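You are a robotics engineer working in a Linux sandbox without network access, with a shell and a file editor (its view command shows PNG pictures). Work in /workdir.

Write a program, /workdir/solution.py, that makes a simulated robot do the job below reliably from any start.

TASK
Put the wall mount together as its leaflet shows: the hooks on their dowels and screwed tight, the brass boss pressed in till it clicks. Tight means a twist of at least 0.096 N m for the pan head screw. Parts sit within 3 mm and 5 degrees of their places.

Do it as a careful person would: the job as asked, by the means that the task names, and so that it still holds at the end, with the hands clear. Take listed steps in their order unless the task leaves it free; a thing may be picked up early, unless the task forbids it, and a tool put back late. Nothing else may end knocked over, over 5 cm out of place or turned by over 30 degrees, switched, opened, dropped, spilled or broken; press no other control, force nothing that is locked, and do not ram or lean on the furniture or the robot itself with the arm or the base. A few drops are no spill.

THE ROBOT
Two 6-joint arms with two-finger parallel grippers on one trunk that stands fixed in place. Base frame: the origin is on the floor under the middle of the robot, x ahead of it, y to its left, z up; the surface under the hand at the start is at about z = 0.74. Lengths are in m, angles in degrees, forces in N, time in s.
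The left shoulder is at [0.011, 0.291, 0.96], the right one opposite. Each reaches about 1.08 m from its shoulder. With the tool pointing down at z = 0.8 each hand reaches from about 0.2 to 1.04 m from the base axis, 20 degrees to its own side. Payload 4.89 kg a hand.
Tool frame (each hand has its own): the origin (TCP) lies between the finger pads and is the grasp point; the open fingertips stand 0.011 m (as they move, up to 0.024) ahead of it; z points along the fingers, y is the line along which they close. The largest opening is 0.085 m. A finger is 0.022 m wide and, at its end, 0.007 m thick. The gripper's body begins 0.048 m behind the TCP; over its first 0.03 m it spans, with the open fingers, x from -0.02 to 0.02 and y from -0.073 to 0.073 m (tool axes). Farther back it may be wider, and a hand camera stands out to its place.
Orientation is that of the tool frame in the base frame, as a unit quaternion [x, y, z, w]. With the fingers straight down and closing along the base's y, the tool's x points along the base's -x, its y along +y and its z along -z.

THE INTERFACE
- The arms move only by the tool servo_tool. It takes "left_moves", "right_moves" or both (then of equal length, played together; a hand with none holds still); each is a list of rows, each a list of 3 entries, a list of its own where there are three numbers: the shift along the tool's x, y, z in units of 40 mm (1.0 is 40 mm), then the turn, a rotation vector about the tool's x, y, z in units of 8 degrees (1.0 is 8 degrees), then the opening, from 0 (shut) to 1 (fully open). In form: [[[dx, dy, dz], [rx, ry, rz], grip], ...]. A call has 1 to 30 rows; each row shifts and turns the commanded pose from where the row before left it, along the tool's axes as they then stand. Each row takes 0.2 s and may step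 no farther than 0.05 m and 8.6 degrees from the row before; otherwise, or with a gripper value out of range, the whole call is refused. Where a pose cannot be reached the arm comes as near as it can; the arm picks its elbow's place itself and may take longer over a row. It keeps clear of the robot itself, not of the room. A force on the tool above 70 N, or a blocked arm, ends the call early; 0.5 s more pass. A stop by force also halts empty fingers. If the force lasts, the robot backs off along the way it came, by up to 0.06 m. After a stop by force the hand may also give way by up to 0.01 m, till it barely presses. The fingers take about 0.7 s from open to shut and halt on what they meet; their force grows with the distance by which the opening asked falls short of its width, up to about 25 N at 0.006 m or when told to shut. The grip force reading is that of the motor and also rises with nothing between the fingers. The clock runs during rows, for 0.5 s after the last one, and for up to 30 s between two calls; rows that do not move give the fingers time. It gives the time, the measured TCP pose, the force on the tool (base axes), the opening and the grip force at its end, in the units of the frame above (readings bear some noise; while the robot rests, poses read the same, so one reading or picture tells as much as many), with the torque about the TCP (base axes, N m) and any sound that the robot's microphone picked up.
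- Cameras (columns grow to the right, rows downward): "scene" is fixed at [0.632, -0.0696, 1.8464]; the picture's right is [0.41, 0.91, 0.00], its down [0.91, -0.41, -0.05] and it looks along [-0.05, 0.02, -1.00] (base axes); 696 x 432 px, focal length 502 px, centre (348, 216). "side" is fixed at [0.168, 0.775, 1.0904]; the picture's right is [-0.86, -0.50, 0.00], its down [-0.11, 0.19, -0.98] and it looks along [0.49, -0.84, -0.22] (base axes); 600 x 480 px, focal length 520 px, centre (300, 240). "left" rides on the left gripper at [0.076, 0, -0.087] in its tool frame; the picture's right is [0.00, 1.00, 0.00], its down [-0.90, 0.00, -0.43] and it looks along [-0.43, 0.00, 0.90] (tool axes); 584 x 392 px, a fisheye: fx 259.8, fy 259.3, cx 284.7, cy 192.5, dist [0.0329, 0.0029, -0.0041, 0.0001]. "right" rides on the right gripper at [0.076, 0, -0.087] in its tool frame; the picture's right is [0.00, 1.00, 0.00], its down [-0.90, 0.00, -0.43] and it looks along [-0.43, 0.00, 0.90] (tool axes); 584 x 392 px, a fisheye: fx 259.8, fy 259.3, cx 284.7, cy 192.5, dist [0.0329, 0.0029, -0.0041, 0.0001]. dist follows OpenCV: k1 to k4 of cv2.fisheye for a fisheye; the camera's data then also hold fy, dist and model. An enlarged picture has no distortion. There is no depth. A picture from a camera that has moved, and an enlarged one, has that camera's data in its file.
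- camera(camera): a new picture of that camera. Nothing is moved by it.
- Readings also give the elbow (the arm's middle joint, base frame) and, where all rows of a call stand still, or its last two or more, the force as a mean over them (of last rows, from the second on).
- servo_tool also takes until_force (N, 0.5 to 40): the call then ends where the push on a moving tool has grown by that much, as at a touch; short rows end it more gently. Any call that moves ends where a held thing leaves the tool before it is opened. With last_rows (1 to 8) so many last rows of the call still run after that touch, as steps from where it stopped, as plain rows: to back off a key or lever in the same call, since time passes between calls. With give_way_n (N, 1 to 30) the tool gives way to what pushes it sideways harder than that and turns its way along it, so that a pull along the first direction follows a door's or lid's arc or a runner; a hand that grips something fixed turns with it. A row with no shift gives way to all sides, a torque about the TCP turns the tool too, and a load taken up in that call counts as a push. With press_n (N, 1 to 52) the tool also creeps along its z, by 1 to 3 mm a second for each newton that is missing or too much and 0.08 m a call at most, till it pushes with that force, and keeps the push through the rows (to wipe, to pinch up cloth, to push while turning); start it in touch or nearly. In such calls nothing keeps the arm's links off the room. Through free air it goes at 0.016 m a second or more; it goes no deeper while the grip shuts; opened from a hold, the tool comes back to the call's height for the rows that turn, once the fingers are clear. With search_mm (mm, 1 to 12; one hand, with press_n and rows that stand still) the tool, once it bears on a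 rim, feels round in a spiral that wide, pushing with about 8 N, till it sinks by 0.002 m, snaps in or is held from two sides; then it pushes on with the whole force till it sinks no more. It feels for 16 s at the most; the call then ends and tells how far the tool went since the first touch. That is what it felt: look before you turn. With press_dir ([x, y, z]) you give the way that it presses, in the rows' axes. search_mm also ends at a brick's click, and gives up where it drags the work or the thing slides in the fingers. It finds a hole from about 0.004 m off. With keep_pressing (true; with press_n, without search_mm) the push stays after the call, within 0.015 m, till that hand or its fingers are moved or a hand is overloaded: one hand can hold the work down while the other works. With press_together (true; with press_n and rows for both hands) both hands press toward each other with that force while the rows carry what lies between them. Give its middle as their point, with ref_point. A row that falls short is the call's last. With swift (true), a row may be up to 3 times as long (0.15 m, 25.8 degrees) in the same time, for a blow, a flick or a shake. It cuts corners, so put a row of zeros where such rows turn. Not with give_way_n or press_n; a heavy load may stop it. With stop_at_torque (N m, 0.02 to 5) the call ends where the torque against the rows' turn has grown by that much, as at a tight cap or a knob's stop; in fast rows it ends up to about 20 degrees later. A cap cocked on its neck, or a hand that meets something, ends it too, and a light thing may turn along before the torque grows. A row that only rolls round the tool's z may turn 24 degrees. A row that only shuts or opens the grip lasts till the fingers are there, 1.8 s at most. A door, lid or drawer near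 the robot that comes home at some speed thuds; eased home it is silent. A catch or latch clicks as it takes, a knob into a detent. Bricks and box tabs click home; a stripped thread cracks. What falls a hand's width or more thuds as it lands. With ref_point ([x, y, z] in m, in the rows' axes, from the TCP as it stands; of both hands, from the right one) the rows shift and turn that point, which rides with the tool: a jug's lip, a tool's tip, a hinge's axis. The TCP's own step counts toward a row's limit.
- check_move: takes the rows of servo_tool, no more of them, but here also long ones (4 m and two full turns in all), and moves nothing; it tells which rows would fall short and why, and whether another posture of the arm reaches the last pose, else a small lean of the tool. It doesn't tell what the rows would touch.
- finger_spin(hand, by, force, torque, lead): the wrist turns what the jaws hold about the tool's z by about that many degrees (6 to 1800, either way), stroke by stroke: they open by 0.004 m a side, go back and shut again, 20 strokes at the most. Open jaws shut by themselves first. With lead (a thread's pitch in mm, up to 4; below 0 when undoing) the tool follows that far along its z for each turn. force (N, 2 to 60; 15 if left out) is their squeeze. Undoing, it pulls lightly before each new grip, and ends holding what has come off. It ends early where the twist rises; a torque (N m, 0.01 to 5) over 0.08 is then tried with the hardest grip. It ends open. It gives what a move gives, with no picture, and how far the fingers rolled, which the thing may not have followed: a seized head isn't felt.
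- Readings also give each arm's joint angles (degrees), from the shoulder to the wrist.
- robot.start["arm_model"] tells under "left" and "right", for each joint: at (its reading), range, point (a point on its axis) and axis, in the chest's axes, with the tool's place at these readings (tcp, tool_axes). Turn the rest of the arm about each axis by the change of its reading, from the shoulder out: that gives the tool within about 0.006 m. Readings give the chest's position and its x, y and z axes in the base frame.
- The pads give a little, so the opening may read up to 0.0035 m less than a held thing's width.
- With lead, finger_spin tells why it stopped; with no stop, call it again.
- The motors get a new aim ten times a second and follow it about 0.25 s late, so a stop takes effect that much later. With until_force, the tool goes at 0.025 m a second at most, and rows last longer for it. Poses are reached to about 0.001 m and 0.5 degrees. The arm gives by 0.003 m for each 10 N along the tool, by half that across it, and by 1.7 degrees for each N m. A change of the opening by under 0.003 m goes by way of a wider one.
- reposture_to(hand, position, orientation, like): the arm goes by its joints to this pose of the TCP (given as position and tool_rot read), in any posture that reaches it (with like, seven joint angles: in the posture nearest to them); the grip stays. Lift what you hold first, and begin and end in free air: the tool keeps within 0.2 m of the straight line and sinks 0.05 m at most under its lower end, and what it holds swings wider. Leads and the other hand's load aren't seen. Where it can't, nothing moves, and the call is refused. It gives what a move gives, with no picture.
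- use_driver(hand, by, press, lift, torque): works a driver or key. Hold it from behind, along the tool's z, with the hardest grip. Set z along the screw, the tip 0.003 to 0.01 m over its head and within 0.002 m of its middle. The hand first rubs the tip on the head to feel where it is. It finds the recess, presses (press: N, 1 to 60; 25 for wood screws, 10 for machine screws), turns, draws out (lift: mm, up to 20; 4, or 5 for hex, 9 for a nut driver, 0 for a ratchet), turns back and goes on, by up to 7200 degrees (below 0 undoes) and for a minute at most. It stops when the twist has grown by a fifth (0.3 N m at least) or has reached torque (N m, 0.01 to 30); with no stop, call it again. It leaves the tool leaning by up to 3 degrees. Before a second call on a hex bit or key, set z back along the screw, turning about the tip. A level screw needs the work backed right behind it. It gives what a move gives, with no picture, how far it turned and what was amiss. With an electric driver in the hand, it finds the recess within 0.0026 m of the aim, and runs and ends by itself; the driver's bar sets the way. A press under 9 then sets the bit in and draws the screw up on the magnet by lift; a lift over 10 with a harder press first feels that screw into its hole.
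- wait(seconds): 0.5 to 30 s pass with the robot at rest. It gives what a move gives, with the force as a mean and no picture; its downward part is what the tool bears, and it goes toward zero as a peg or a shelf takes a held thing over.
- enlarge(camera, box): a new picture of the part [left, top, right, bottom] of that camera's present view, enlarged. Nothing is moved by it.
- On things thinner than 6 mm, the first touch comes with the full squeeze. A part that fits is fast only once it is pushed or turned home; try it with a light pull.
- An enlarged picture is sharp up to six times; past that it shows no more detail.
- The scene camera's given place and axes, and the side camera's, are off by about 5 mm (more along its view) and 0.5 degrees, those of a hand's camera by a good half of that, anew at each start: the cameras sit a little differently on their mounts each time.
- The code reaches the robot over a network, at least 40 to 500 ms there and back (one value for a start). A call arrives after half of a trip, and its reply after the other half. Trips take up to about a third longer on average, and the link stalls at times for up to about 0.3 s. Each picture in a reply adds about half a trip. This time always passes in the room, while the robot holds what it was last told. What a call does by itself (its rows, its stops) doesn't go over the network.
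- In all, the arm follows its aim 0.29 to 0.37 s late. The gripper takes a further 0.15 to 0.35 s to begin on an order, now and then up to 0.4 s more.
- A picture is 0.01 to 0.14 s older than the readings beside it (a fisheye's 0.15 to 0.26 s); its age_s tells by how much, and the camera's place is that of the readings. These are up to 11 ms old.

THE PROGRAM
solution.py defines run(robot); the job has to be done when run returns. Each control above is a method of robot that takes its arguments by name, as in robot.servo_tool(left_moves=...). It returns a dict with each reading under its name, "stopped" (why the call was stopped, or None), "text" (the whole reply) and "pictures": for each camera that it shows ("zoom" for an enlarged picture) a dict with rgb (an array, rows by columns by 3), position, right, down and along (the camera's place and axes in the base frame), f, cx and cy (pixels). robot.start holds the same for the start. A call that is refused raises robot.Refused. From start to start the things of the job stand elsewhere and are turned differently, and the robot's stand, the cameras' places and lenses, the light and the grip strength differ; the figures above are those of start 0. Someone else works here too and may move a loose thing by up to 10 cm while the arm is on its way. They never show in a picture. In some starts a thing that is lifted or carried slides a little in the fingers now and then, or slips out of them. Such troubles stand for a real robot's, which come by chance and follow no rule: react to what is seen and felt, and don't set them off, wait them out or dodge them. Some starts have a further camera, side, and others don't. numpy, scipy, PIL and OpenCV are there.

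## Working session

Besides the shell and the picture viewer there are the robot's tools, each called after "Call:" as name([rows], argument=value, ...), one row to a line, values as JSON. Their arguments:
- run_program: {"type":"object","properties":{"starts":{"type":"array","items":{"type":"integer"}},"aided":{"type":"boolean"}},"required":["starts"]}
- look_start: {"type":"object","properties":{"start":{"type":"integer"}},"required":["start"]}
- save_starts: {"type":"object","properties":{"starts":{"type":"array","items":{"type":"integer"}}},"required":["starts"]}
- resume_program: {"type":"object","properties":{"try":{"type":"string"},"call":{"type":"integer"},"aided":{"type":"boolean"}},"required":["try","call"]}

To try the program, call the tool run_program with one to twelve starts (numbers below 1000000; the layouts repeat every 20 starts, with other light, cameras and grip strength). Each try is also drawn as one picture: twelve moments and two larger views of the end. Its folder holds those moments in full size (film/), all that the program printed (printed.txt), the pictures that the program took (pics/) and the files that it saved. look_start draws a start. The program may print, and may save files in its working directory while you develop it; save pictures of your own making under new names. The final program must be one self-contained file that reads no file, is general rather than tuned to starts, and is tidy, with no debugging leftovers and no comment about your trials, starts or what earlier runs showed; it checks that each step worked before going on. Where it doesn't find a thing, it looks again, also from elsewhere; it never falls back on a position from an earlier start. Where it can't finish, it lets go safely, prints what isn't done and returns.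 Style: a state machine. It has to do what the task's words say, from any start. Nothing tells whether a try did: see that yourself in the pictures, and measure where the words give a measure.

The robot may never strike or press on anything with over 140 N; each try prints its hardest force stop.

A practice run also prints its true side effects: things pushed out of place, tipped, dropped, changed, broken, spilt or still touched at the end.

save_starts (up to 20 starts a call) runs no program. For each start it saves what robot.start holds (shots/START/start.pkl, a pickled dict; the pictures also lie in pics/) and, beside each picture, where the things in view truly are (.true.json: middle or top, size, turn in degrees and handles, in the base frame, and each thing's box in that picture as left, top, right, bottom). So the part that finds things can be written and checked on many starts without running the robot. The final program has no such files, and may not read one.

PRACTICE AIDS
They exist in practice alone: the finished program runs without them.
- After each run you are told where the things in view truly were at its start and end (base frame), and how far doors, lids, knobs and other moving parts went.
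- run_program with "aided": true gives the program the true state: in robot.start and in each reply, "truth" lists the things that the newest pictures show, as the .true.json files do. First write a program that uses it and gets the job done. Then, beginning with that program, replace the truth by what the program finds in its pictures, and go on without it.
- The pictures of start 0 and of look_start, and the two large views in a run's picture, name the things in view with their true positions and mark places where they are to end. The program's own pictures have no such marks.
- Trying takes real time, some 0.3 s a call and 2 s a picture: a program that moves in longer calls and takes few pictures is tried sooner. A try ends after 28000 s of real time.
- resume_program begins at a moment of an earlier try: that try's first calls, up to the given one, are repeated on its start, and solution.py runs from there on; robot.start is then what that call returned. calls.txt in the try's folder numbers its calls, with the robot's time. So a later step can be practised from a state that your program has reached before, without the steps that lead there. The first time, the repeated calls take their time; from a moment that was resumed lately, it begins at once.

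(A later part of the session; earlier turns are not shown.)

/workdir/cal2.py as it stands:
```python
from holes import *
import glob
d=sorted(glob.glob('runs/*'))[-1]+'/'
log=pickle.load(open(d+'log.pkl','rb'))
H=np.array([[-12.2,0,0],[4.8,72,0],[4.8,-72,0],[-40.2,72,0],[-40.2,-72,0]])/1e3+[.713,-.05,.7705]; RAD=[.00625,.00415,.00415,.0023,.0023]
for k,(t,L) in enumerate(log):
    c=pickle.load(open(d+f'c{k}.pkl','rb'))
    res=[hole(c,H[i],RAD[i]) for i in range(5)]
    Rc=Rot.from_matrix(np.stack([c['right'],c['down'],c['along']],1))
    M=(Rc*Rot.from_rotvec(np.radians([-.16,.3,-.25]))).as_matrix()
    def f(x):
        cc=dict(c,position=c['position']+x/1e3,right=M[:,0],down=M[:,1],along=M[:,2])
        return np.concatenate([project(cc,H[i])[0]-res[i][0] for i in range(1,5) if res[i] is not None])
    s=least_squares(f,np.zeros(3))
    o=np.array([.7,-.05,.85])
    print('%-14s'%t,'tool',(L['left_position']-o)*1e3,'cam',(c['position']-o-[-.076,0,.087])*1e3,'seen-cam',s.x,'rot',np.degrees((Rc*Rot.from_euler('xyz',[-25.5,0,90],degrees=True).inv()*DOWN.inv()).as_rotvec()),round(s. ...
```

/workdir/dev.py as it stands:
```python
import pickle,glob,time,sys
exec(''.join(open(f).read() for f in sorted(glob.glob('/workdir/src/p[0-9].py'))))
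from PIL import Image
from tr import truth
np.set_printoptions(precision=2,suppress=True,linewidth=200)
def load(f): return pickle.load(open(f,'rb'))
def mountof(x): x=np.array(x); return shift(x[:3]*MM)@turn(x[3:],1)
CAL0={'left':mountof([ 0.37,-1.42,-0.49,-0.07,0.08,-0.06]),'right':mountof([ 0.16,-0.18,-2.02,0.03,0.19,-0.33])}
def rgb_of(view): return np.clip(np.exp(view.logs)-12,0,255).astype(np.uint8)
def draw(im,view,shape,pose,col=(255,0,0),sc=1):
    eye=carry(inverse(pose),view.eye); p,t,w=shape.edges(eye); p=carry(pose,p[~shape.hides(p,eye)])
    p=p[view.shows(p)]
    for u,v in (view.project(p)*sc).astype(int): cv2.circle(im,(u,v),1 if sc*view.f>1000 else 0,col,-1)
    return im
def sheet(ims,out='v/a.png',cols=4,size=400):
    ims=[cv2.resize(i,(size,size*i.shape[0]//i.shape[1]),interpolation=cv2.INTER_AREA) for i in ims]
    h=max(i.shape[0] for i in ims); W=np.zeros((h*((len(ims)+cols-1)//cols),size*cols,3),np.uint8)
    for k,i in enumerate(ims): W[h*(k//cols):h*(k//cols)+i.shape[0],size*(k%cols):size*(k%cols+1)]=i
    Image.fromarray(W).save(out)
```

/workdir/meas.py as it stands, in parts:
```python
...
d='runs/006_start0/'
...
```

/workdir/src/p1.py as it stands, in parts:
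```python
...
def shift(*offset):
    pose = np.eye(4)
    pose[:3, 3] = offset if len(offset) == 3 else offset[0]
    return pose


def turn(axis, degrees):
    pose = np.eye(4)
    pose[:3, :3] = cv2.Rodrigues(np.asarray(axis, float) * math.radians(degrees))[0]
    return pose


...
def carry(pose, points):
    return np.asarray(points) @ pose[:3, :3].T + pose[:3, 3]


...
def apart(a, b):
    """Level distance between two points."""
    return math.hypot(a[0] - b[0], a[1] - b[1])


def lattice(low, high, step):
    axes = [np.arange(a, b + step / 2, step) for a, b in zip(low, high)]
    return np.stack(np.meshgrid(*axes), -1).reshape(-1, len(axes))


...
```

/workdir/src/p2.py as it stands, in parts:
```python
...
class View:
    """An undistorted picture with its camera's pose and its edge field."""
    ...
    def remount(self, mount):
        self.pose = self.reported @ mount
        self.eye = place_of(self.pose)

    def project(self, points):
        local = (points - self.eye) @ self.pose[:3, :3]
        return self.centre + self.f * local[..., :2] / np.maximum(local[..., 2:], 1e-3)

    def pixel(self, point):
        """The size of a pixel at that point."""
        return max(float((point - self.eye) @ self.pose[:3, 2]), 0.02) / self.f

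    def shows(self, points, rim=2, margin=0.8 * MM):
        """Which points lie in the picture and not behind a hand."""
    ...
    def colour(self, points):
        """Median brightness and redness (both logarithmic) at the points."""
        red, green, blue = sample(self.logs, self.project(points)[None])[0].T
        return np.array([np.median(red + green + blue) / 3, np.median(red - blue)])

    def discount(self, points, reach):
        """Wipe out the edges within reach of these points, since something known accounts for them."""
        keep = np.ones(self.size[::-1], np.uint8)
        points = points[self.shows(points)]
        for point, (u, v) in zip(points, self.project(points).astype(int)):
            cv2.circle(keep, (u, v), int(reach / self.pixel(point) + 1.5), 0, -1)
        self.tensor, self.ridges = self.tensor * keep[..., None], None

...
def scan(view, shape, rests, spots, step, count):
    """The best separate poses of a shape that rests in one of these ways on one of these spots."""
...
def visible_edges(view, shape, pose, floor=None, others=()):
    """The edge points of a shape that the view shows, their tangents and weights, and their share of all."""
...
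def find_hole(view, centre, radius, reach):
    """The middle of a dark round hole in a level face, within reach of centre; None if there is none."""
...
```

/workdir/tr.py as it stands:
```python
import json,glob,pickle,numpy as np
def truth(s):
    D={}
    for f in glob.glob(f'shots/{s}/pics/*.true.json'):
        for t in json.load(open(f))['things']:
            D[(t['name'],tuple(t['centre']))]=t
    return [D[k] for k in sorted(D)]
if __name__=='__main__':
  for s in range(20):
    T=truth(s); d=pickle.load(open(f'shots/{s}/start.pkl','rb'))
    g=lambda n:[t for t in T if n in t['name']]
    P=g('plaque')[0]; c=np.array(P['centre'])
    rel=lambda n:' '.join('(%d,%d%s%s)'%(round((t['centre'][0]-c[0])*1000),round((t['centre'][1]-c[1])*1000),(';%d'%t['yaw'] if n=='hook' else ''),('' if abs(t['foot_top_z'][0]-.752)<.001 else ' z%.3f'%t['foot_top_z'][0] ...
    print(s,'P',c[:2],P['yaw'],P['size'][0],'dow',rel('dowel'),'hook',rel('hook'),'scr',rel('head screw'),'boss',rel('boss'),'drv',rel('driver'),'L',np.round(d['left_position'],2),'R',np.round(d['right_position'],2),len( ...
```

```bash
cd /workdir; cat cal1.py; tail -30 runs/006_start0/solution.py; head -40 runs/006_start0/printed.txt | cut -c1-250
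```

```text
from base import *
from scipy.optimize import least_squares
from scipy.ndimage import map_coordinates, gaussian_filter
np.set_printoptions(precision=2,suppress=True,linewidth=200)
d='runs/003_start0/'
log=pickle.load(open(d+'log.pkl','rb'))
def ray(c,uv):
    uv=np.atleast_2d(uv)
    return c['along']+np.outer((uv[:,0]-c['cx'])/c['f'],c['right'])+np.outer((uv[:,1]-c['cy'])/c['f'],c['down'])
def onplane(c,uv,z):
    r=ray(c,uv); return c['position']+r*((z-c['position'][2])/r[:,2])[:,None]
def hole(c,P,rad):
    g=np.log(c['rgb'].astype(float)[...,0]+10)
    a=np.linspace(0,2*np.pi,48,endpoint=False); U=np.stack([np.cos(a),np.sin(a),0*a],1)
    S=lambda Q:map_coordinates(g,(project(c,Q.reshape(-1,3))-.5).T[::-1],order=1,cval=np.nan).reshape(Q.shape[:-1])
    o=np.arange(-.008,.0081,.0004); O=np.stack(np.meshgrid(o,o,[0]),-1).reshape(-1,1,3)
    sc=np.minimum(S(P+O+U*(rad+.0008))-S(P+O+U*(rad-.0008)),.4).mean(1)
    if not np.nanmax(np.nan_to_num(sc))>.2: return None
    P=P+O[np.nanargmax(sc),0]
    for it in range(2):
        t=np.arange(-.001,.00101,.00005)
        v=np.exp(S(P+U[:,None]*(rad+t)[None,:,None])); gr=gaussian_filter(v,(0,2),order=(0,1),mode='nearest')
        if np.isnan(gr).any(): return None
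        w=np.maximum(gr-.5*gr.max(1,keepdims=True),0); rr=rad+(w*t).sum(1)/w.sum(1)
        f=least_squares(lambda x:(x[0]*U[:,0]+x[1]*U[:,1]+x[2]-rr*1e3),[0,0,rad*1e3],loss='soft_l1',f_scale=.05)
        P=P+[f.x[0]/1e3,f.x[1]/1e3,0]; rad=f.x[2]/1e3
    return project(c,P)[0],rad
H=np.array([[0,0,0],[.018,.066,0],[.018,-.066,0],[-.026,.066,0],[-.026,-.066,0]])+[.713,-.05,.771]; RAD=[.0055,.004,.004,.0025,.0025]
c=pickle.load(open(d+'c_left0.pkl','rb'))
print((onplane(c,np.array([[151,137],[260,160],[40,160],[273,93],[28,93]])*584/300,.771)-[.713,-.05,.771])*1e3)
H=onplane(c,np.array([[151,137],[260,160],[40,160],[273,93],[28,93]])*584/300,.771)
for hand in ('left','right'):
    obs=[];V=[]
    for h,k,L in log:
        if h!=hand: continue
        c=pickle.load(open(d+f'c_{h}{k}.pkl','rb')); q=Rot.from_quat(L[h+'_tool_rot'])
        Rc=Rot.from_matrix(np.stack([c['right'],c['down'],c['along']],1))
        res=[hole(c,H[i],RAD[i]) for i in range(5)]
        print(h,k,q.inv().apply(c['position']-L[h+'_position'])*1e3,(q.inv()*Rc).as_euler('xyz',degrees=True),[None if x is None else round(float(x[1])*1e3,2) for x in res])
        V.append((c,Rc,np.array(L[h+'_position']),q))
        obs+=[(k,i,x[0]) for i,x in enumerate(res) if x is not None]
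    for mode in ('cam','tool'):
        def f(x):
            out=[]
            for k,i,uv in obs:
                c,Rc,p,q=V[k]; 
                if mode=='cam': pos=c['position']+Rc.apply(x[:3]/1e3)
                else: pos=p+q.apply([.076,0,-.087])+Rc.apply(x[:3]/1e3)
                M=(Rc*Rot.from_rotvec(np.radians(x[3:6]))).as_matrix()
                cc=dict(c,position=pos,right=M[:,0],down=M[:,1],along=M[:,2])
                P=H[i]+[x[7+2*i]/1e3,x[8+2*i]/1e3,x[6]/1e3]
                out+=list((project(cc,P)[0]-uv)/c['f']*np.linalg.norm(P-pos)*1e3)
            return np.array(out)
        s=least_squares(f,np.zeros(17),loss='soft_l1',f_scale=.1)
        print(mode,s.x[:7],'rms mm',np.sqrt(np.mean(s.fun**2)));print(((H[:,:2]-[.713,-.05])*1e3+s.x[7:].reshape(5,2)).ravel())
        if mode=='cam':
            E=s.fun.reshape(-1,2)
            print(np.array([E[[o[0]==k for o in obs]].mean(0) for k in range(10)]).T)
            p,q=s.pose(cam); c=dict(s.r.start['pictures'][cam],position=p+q.apply([.076,0,-.087]),right=q.apply([0,1,0]),down=q.apply([-.903,0,-.43]),along=q.apply([-.43,0,.903]))
        else: c=s.r.start['pictures'][cam]
        u,v=project(c,np.array(P))[0]; w=c['f']*size/2/np.linalg.norm(P-c['position'])
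        return s.zoom(cam,[u-w,v-w,u+w,v+w],name)
def tru(o,n): return [(t['centre'],t['yaw'],t['tilt']) for t in o.get('truth',[]) if n in t['name']]
def run(robot):
    r=R(robot); h='left'
    K=np.array([.832,.3,.788])
    # hook profile, low views
    r.go(h,[.70,.25,.95],DOWN)
    for k,(yaw,tilt) in enumerate([(-7,-45),(-7,-20),(-7,10),(60,-20),(-70,-20)]):
        q=Rot.from_euler('z',yaw,degrees=True)*Rot.from_euler('y',tilt,degrees=True)*DOWN
        p=K-q.apply(np.array([.076,0,-.087])+.22*np.array([-.43,0,.9]))
        r.go(h,p+[0,0,.04],q); r.go(h,p,q); r.still(h,2); r.look(h,K,.12,f'h{k}'); r.go(h,p+[0,0,.05],q)
    r.go(h,[.70,.25,.95],DOWN)
    C=np.array([.713,-.05,.771])
    for hh in ('left','right'):
      for k,(yaw,tilt,roll,d) in enumerate([(0,0,0,.19),(60,0,0,.19),(-60,0,0,.19),(0,-25,0,.19),(0,0,25,.2),(0,0,-25,.2)]):
        q=Rot.from_euler('z',yaw,degrees=True)*Rot.from_euler('yx',[tilt,roll],degrees=True)*DOWN
        p=C-q.apply(np.array([.076,0,-.087])+d*np.array([-.43,0,.9]))
        r.go(hh,p,q); r.still(hh,2); r.look(hh,C,.19,f'c_{hh}{k}')
      r.go(hh,[.6,.3 if hh=='left' else -.25,1.0],DOWN)
    h='right'
    for nm,K,sz in (('s',[.591,-.401,.766],.04),('b',[.684,-.385,.762],.05),('d',[.778,-.379,.85],.22)):
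      K=np.array(K)
      for k,(yaw,tilt) in enumerate([(0,-45),(0,0),(50,-30)]):
        q=Rot.from_euler('z',yaw,degrees=True)*Rot.from_euler('y',tilt,degrees=True)*DOWN
        p=K-q.apply(np.array([.076,0,-.087])+(.3 if nm=='d' else .24)*np.array([-.43,0,.9]))
        r.go(h,p,q); r.still(h,2); r.look(h,K,sz,f'{nm}{k}')
      r.go(h,[.6,-.35,1.0],DOWN)
```

```bash
cd /workdir; python3 cal1.py | grep -A4 -E '^(cam|tool)'; cat > t6.py <<'E'
from dev import *
for run,N in (('003',10),('006',6)):
 for a,h in enumerate(('left','right')):
  obs=[]
  for k in range(N):
    v=View(load(f'runs/{run}_start0/c_{h}{k}.pkl'))
    f=fit([v],PLAQUE,shift(.713,-.05,.7705),[8,8,0,0,0,2],4*MM)
    for hole,r in PLAQUE_HOLES:
        c=find_hole(v,carry(f.pose,hole),r,2.5*MM)
        if c is not None: obs.append((k,v,hole,v.project(c)))
  def res(x,pri=True):
    P=shift(.713+x[6]*MM,-.05+x[7]*MM,.7705+x[8]*MM)@turn(Z,x[9]); out=[]
    for a,v,hole,uv in obs:
        v.remount(mountof(x[:6])); p=carry(P,hole); out+=list((v.project(p)-uv)*v.pixel(p)/(.1*MM))
    return np.r_[out,x[:6]/[3,3,4,.3,.3,.3],x[8]/3] if pri else np.array(out)*.1
  s=least_squares(res,np.zeros(10),loss='soft_l1'); r=res(s.x,False); print(run,h,len(obs),s.x,r.std(),abs(r).max())
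  print(np.array([r.reshape(-1,2)[[o[0]==k for o in obs]].mean(0) for k in range(N)]).T)
E
python3 t6.py
```

```text
cam [-0.59 -1.72 -0.27 -0.16  0.35 -0.31 -0.74] rms mm 0.20459061101676118
[-12.05  -0.09   4.7   71.84   5.14 -71.99 -40.32  71.72 -39.78 -72.14]
[[-0.14 -0.02 -0.18  0.26  0.12  0.1  -0.09  0.03 -0.04  0.01]
 [ 0.08 -0.06  0.2  -0.41  0.05 -0.01  0.06 -0.12  0.12  0.06]]
tool [-0.14 -2.19  0.17 -0.16  0.23 -0.15 -0.77] rms mm 0.19180958310195412
[-12.13   0.21   4.82  71.99   4.82 -71.66 -40.13  72.03 -40.06 -71.66]
right 0 [ 77.1  -0.1 -86.7] [-25.45   0.02  90.04] [6.27, 4.18, 4.18, 2.34, 2.31]
right 1 [ 76.9    0.29 -86.98] [-25.41   0.04  90.1 ] [6.3, 4.15, 4.25, 2.42, 2.27]
right 2 [ 76.18  -0.7  -86.87] [-25.39  -0.03  90.07] [6.25, 4.18, 4.17, 2.27, 2.27]
--
cam [ 1.07 -0.35 -2.05  0.01 -0.06 -0.22 -0.16] rms mm 0.7447533886818665
[-12.82  -0.07   4.2   71.88   4.23 -72.13 -40.89  71.89 -40.84 -72.11]
[[ 0.01 -1.29 -0.1   0.09 -0.12  0.09 -0.1   0.04 -0.02  0.02]
 [ 0.11  0.42 -0.   -0.11  0.36 -0.04  0.16 -0.11 -0.07 -0.02]]
tool [ 0.78 -1.53 -1.26 -0.18  0.03 -0.36 -0.62] rms mm 0.7678018219036065
[-12.09   0.2    4.67  72.11   5.12 -71.68 -40.31  71.96 -39.89 -71.73]
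003 left 50 [-0.54 -1.73 -0.47 -0.16  0.34 -0.29  0.12 -0.1  -0.16  0.17] 0.13169789785719302 0.40624352948341463
[[-0.15 -0.02 -0.09  0.21  0.1   0.08 -0.09  0.03 -0.05  0.02]
 [ 0.09 -0.06  0.03 -0.36  0.05 -0.01  0.08 -0.13 -0.03  0.05]]
003 right 49 [ 1.05 -0.33 -1.99  0.02 -0.06 -0.19 -0.62 -0.09  0.41 -0.02] 0.11587538891787504 0.3589000587701653
[[ 0.01  0.15 -0.1   0.08 -0.12  0.09 -0.07  0.01 -0.02  0.01]
 [ 0.1  -0.06 -0.01 -0.08  0.34 -0.02  0.15 -0.1  -0.06 -0.01]]
006 left 30 [ 0.43 -1.37 -0.5  -0.06  0.07 -0.07  0.1   0.   -0.2  -0.09] 0.053440541047765355 0.12631087268154265
[[-0.09 -0.    0.02  0.02  0.01  0.03]
 [ 0.06  0.02  0.01  0.   -0.05 -0.05]]
006 right 29 [ 0.59 -0.16 -2.07  0.03  0.05 -0.15 -0.61 -0.24  0.47 -0.05] 0.20174289305537055 0.5446525025379858
[[ 0.11 -0.07 -0.11  0.24  0.04 -0.04]
 [ 0.32 -0.14  0.08 -0.12 -0.15  0.23]]
```

```bash
cd /workdir; sed -i "s#^d=sorted.*#d='runs/004_start0/'#" cal2.py; python3 cal2.py; tail -22 runs/004_start0/solution.py
```

```text
go             tool [-2.9  0.2  2.2] cam [-2.9 -0.3  2. ] seen-cam [-1.79  0.46 -0.75] rot [ 0.11  0.12 -0.08] 0.73
again          tool [-2.9  0.2  2.2] cam [-2.4 -0.1  1.9] seen-cam [-2.69  0.08 -0.17] rot [ 0.01  0.02 -0.06] 0.65
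zero           tool [-1.9  0.1  2. ] cam [-2.2 -0.2  1.7] seen-cam [-1.87 -0.31 -0.14] rot [ 0.02  0.04 -0.05] 0.49
wait           tool [-1.9  0.1  2. ] cam [-2.2 -0.2  1.7] seen-cam [-1.85 -0.31 -0.15] rot [ 0.02  0.04 -0.05] 0.52
dx 1e-05       tool [-1.9  0.1  2. ] cam [-2.2 -0.2  1.7] seen-cam [-1.86 -0.31 -0.16] rot [ 0.02  0.04 -0.05] 0.53
dx 1e-05       tool [-1.9  0.1  2. ] cam [-2.2 -0.2  1.7] seen-cam [-1.86 -0.31 -0.16] rot [ 0.02  0.04 -0.05] 0.5
dx 1e-05       tool [-1.9  0.1  2. ] cam [-2.2 -0.2  1.7] seen-cam [-1.85 -0.3  -0.15] rot [ 0.02  0.04 -0.05] 0.5
dx 0.0002      tool [-1.9  0.1  0.9] cam [-2.2 -0.3  0.5] seen-cam [-1.8  -0.07  0.02] rot [ 0.01  0.06 -0.07] 0.35
dx 0.0002      tool [-1.1 -0.3  0.8] cam [-1.4 -0.6  0.5] seen-cam [-1.76 -0.19  0.1 ] rot [ 0.01  0.06 -0.07] 0.42
dx 0.0002      tool [-1.1 -0.3  0.1] cam [-1.3 -0.5 -0.5] seen-cam [-1.79 -0.4   0.96] rot [ 0.02  0.04 -0.05] 0.48
dx 0.0002      tool [-1.1 -0.3  0.1] cam [-1.4 -0.5 -0.4] seen-cam [-1.74 -0.39 -0.03] rot [ 0.01  0.03 -0.06] 0.51
dx 0.0005      tool [-1.1 -0.3  0.1] cam [-1.3 -0.5 -0.4] seen-cam [-1.83 -0.37 -0.04] rot [ 0.01  0.03 -0.05] 0.53
dx -0.0005     tool [-0.6  0.5 -0.1] cam [-0.9  0.3 -0.4] seen-cam [-1.77 -0.2   0.04] rot [ 0.01  0.06 -0.06] 0.49
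dx -0.001      tool [0.2 0.1 0.1] cam [ 0.1 -0.2 -0.3] seen-cam [-1.88 -0.07 -0.01] rot [ 0.01  0.07 -0.06] 0.62
dx 0.001       tool [-0.5  0.5  1. ] cam [-0.8  0.4  0.6] seen-cam [-1.8  -0.42  0.12] rot [ 0.01  0.04 -0.04] 0.56
dx 0.005       tool [-6.9 -0.1  1.1] cam [-7.3 -0.4  0.6] seen-cam [-1.69 -0.29  0.01] rot [-0.    0.01 -0.05] 0.4
dx -0.005      tool [-1.  -0.3  0.5] cam [-1.3 -0.4  0.4] seen-cam [-1.77 -0.28  0.07] rot [ 0.01  0.1  -0.05] 0.6
dx 0.005       tool [-6.  -0.5  0.8] cam [-6.4 -0.6  0.6] seen-cam [-1.86 -0.38 -0.14] rot [ 0.01 -0.   -0.07] 0.42
dx -0.005      tool [-2.1  0.3 -0.2] cam [-2.4  0.1 -0.6] seen-cam [-1.8  -0.22 -0.17] rot [ 0.02  0.07 -0.05] 0.56
dy 0.0002 +3z  tool [-1.2 -0.3  0.8] cam [-1.4 -0.4  0.3] seen-cam [-1.97 -0.26  0.12] rot [ 0.02  0.06 -0.05] 0.59
dy 0.0002 +3z  tool [-1.8  1.3  0.9] cam [-2.   0.9  0.2] seen-cam [-1.88 -0.18  0.25] rot [-0.    0.04 -0.05] 0.63
dy 0.0002 +3z  tool [-1.9  1.2 -0.2] cam [-2.1  0.8 -0.7] seen-cam [-1.78 -0.11  0.08] rot [ 0.01  0.05 -0.06] 0.43
dy -0.0005 +3z tool [-1.8  1.2 -0.2] cam [-2.1  0.8 -0.7] seen-cam [-1.76 -0.13  0.09] rot [ 0.01  0.04 -0.06] 0.45
dy 0.005 +3z   tool [-1.   5.2 -0.2] cam [-1.2  5.2 -0.6] seen-cam [-1.88 -0.47  0.03] rot [ 0.01  0.05 -0.05] 0.33
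dy -0.005 +3z  tool [-0.6  0.1 -0.3] cam [-1.1 -0.1 -0.7] seen-cam [-1.73 -0.24  0.09] rot [ 0.03  0.06 -0.04] 0.64
dy 0.02 +3z    tool [-0.8 20.  -1.6] cam [-1.  19.8 -1.8] seen-cam [-1.48 -0.08 -0.47] rot [ 0.    0.04 -0.07] 0.03
dy -0.02 +3z   tool [-1.5  0.2  0.2] cam [-1.7 -0.2 -0.1] seen-cam [-1.91 -0.18 -0.21] rot [ 0.01  0.05 -0.04] 0.62
dz -0.001 +3z  tool [-1.5  0.1  1.3] cam [-1.8  0.1  0.6] seen-cam [-1.82 -0.38  0.06] rot [ 0.01  0.04 -0.06] 0.54
dz -0.001 +3z  tool [-0.6 -0.3  2. ] cam [-0.8 -0.4  1.7] seen-cam [-1.94 -0.33 -0.03] rot [ 0.02  0.05 -0.05] 0.62
dz -0.02 +3z   tool [-0.5  1.1 21.2] cam [-0.7  0.9 20.7] seen-cam [-1.92 -0.32 -0.  ] rot [ 0.02  0.06 -0.07] 0.34
dz 0.02 +3z    tool [0.6 0.5 0.4] cam [ 0.5  0.4 -0.1] seen-cam [-1.94 -0.3   0.12] rot [ 0.02  0.06 -0.06] 0.47
dz -0.04 +3z   tool [ 0.1 -0.3 40.8] cam [-0.3 -0.3 40.6] seen-cam [-1.67 -0.56 -0.06] rot [ 0.01  0.04 -0.05] 0.35
dz 0.04 +3z    tool [0.3 0.7 1.2] cam [-0.1  0.4  0.7] seen-cam [-1.88 -0.22 -0.01] rot [ 0.02  0.03 -0.06] 0.47
        Image.fromarray(c['rgb']).save(name+'.png'); pickle.dump(c,open(name+'.pkl','wb')); return o
    def pic(s,cam,name):
        o=s.r.camera(camera=cam); c=o['pictures'][cam]
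        Image.fromarray(c['rgb']).save(name+'.png'); pickle.dump(c,open(name+'.pkl','wb')); return o
def run(robot):
    r=R(robot); h='left'; log=[]
    def rec(t):
        k=len(log)
        r.zoom(h,[285-110,192-110,285+110,192+110],f'c{k}')
        log.append((t,{a:b for a,b in r.last.items() if a not in('pictures','truth')}))
    Z=[[0,0,0],[0,0,0],1]
    r.go(h,[.70,-.05,.85],DOWN); rec('go')
    rec('again')
    r.upd(robot.servo_tool(left_moves=[Z])); rec('zero')
    r.upd(robot.wait(seconds=2)); rec('wait')
    for d in (.00001,.00001,.00001,.0002,.0002,.0002,.0002,.0005,-.0005,-.001,.001,.005,-.005,.005,-.005):
        r.upd(robot.servo_tool(left_moves=[[[d/.04,0,0],[0,0,0],1]])); rec('dx %g'%d)
    for d in (.0002,.0002,.0002,-.0005,.005,-.005,.02,-.02):
        r.upd(robot.servo_tool(left_moves=[[[0,d/.04,0],[0,0,0],1],Z,Z,Z])); rec('dy %g +3z'%d)
    for d in (-.001,-.001,-.02,.02,-.04,.04):
        r.upd(robot.servo_tool(left_moves=[[[0,0,d/.04],[0,0,0],1],Z,Z,Z])); rec('dz %g +3z'%d)
    pickle.dump(log,open('log.pkl','wb'))
```

```bash
cd /workdir; python3 -c "
import pickle
for k in range(1,5): d=pickle.load(open(f'runs/009_start0/gl{k}.pkl','rb')); print(d['left_grip_width'])"; cat > t3.py <<'E'
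from dev import *
sm=[]
for s in (0,3,4,5,7,11):
  T=truth(s); P=np.array([t for t in T if 'plaque' in t['name']][0]['centre']); P[2]=.7705
  for k in range(4):
    v=View(load(f'runs/009_start{s}/t{k}.pkl'))
    B=fit([v],PLAQUE,shift(P),[4,4,0,0,0,1],4*MM).pose if k in (1,2) else shift(P)
    known=[(PLAQUE,B)]+[(sh,B@shift(sp)) for sh,sp in FIXTURES]+[(DRIVER,B@shift(STAND_SPOT))]
    for sh,p in known:
        p=fit([v],sh,p,[3,3,0,0,0,0],3*MM).pose
        v.discount(visible_edges(v,sh,p)[0],1*MM)
    v.discount(carry(B,LEAFLET),8*MM)
    for name,S,rests,step in (('hook',HOOK,[turn(Z,a)@shift(.0155,0,0) for a in range(0,360,10)],.005),('boss',BOSS,[np.eye(4)],.003),('head screw',SCREW,[np.eye(4)],.002),('dowel',DOWEL,[np.eye(4)],.002)):
        t=time.time()
        c=scan(v,S,rests,lattice(P+[-.25,-.5,BOARD],P+[.2,.5,BOARD],step),step,6); t1=time.time()-t
        F=[fit([v],S,p,[3,3,0,0,0,6 if S is HOOK else 0],step) for p in c]
        tr=[np.array(t['centre']) for t in T if name in t['name'] and 'driver' not in t['name']]
        def tag(f): return '*' if min(apart(carry(f.pose,S.middle),c) for c in tr)<.009 else ''
        ref=v.colour(lattice(P+[-.18,-.4,BOARD],P+[-.08,.4,BOARD],.01)[v.shows(lattice(P+[-.18,-.4,BOARD],P+[-.08,.4,BOARD],.01))])
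        def col(f):
            return '(%.2f %.2f)'%tuple(v.colour(carry(f.pose,S.cloud*.7+.3*S.middle))-ref)
        L=['%s%.2f%s'%(tag(f),f.score,col(f)) for f in F if f.seen>.6 and (f.score>.2 or tag(f))]
        if L: print(s,k,name[:5],' '.join(L))
        for f in F:
            if tag(f) and f.score>.3: v.discount(visible_edges(v,S,f.pose)[0],1*MM)
E
python3 t3.py
```

```text
0.0852
0.0472
0.0253
0.0
0 0 hook *0.69(0.24 -0.01) 0.32(0.39 -0.02) *0.51(0.03 0.05)
0 0 head  0.28(-0.07 0.00)
0 0 dowel *0.45(-0.10 0.02) *0.12(-0.04 -0.01) *0.13(-0.16 0.04)
0 1 head  0.28(0.06 -0.07) 0.28(-0.00 0.04)
0 1 dowel *0.63(-0.02 -0.00) *0.41(0.04 -0.06) *0.08(0.09 -0.06) *0.16(-0.12 0.01) *0.12(-0.06 -0.05)
0 2 head  0.29(-0.13 -0.12)
0 2 dowel *0.52(-0.12 -0.11) *0.13(-0.10 -0.00)
0 3 boss *0.80(-0.28 0.73) *0.42(-0.21 0.74)
0 3 head  *0.53(-0.12 -0.17) *0.41(0.19 -0.21) 0.23(-0.81 0.96)
0 3 dowel 0.29(-0.59 1.07) 0.32(-0.81 0.97)
3 0 hook *0.50(0.27 0.02) *0.52(0.07 -0.01) 0.22(0.01 0.07) 0.21(0.18 0.03)
3 0 boss 0.21(0.08 0.19)
3 0 dowel *0.16(-0.32 0.06) *0.10(-0.21 0.06)
3 1 hook *0.70(0.38 -0.02) 0.26(0.34 -0.01)
3 1 head  0.34(0.11 -0.15) 0.25(-0.32 -0.09)
3 1 dowel *0.60(-0.04 -0.13) *0.14(-0.26 -0.07) *0.06(0.01 0.15)
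3 2 boss *0.60(-0.11 0.60)
3 2 head  *0.45(-0.05 -0.42) *0.05(-0.08 -0.35)
3 3 boss *0.75(-0.00 0.57)
3 3 head  *0.52(-0.14 -0.30) *0.35(-0.11 -0.41)
3 3 dowel 0.42(-0.62 1.04)
4 0 hook *0.50(0.09 0.06) *0.78(0.24 -0.03) 0.35(0.43 -0.03)
4 0 boss 0.20(-0.02 0.04)
4 0 head  0.22(-0.25 -0.06) 0.32(-0.13 0.00)
4 0 dowel *0.61(-0.16 0.04) *0.49(-0.25 -0.06)
4 1 hook *0.45(0.16 0.02)
4 1 boss *0.79(0.13 0.63) 0.21(0.03 0.00) *0.37(0.18 0.51)
4 1 head  *0.52(-0.05 -0.16)
4 1 dowel *0.50(-0.22 -0.09)
4 2 boss *0.58(0.00 0.66)
4 2 head  *0.53(-0.05 -0.21) *0.38(-0.13 -0.41) *0.06(-0.09 -0.05)
4 3 head  *0.32(-0.16 -0.41) 0.20(-0.47 0.78) 0.26(-0.79 0.90)
4 3 dowel 0.40(-0.79 0.90) 0.41(-0.58 1.05) 0.29(-0.55 1.00) 0.41(-0.79 0.90)
5 0 hook *0.53(0.25 0.06) *0.58(0.34 -0.01) 0.25(0.16 0.06) 0.53(0.43 -0.01)
5 0 head  0.30(-0.14 -0.03) 0.26(-0.01 0.08)
5 0 dowel *0.53(-0.18 -0.06) *0.55(-0.05 0.07) *0.13(-0.06 -0.08)
5 1 hook *0.53(0.13 0.10) *0.52(0.03 0.04)
5 1 head  *0.52(0.26 -0.11)
5 1 dowel *0.39(-0.05 0.01)
5 2 head  *0.50(-0.05 -0.22) *0.09(-0.22 -0.06)
5 3 boss *0.66(-0.19 0.69)
5 3 head  *0.29(-0.09 -0.24) 0.23(0.32 0.26)
7 0 hook *0.61(0.24 -0.01) *0.23(0.26 0.06) 0.23(0.23 0.07)
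7 0 head  0.39(0.00 -0.06) 0.31(-0.18 -0.07) 0.22(0.06 0.19) 0.21(0.01 0.11)
7 0 dowel *0.52(-0.03 -0.07) *0.58(-0.20 -0.06)
7 1 hook *0.57(0.25 0.04) *0.66(-0.01 0.05)
7 2 boss *0.60(-0.24 0.69) *0.41(-0.23 0.74) *0.18(-0.28 0.69) *0.18(-0.24 0.69)
7 2 head  *0.48(-0.03 -0.12) *0.13(-0.13 -0.01)
7 3 boss *0.58(-0.30 0.67) *0.40(-0.29 0.69)
7 3 head  *0.50(-0.10 -0.12)
7 3 dowel 0.37(-0.58 1.09)
11 0 hook *0.58(0.28 -0.02) 0.22(-0.00 0.09) 0.24(-0.09 0.07) 0.31(0.35 -0.05)
11 0 head  0.39(0.27 -0.09) 0.35(-0.05 -0.05)
11 0 dowel *0.34(-0.07 -0.04) *0.54(0.09 -0.08) *0.09(0.05 -0.04)
11 1 hook *0.60(0.08 0.05) *0.47(0.12 -0.03)
11 1 head  0.25(-0.02 -0.14)
11 1 dowel *0.32(-0.05 -0.12) *0.12(0.02 -0.13)
11 3 boss *0.79(-0.02 0.49)
11 3 head  *0.43(-0.19 -0.41) *0.43(-0.20 -0.39) 0.26(0.28 0.11)
11 3 dowel 0.42(-0.60 1.05)
```

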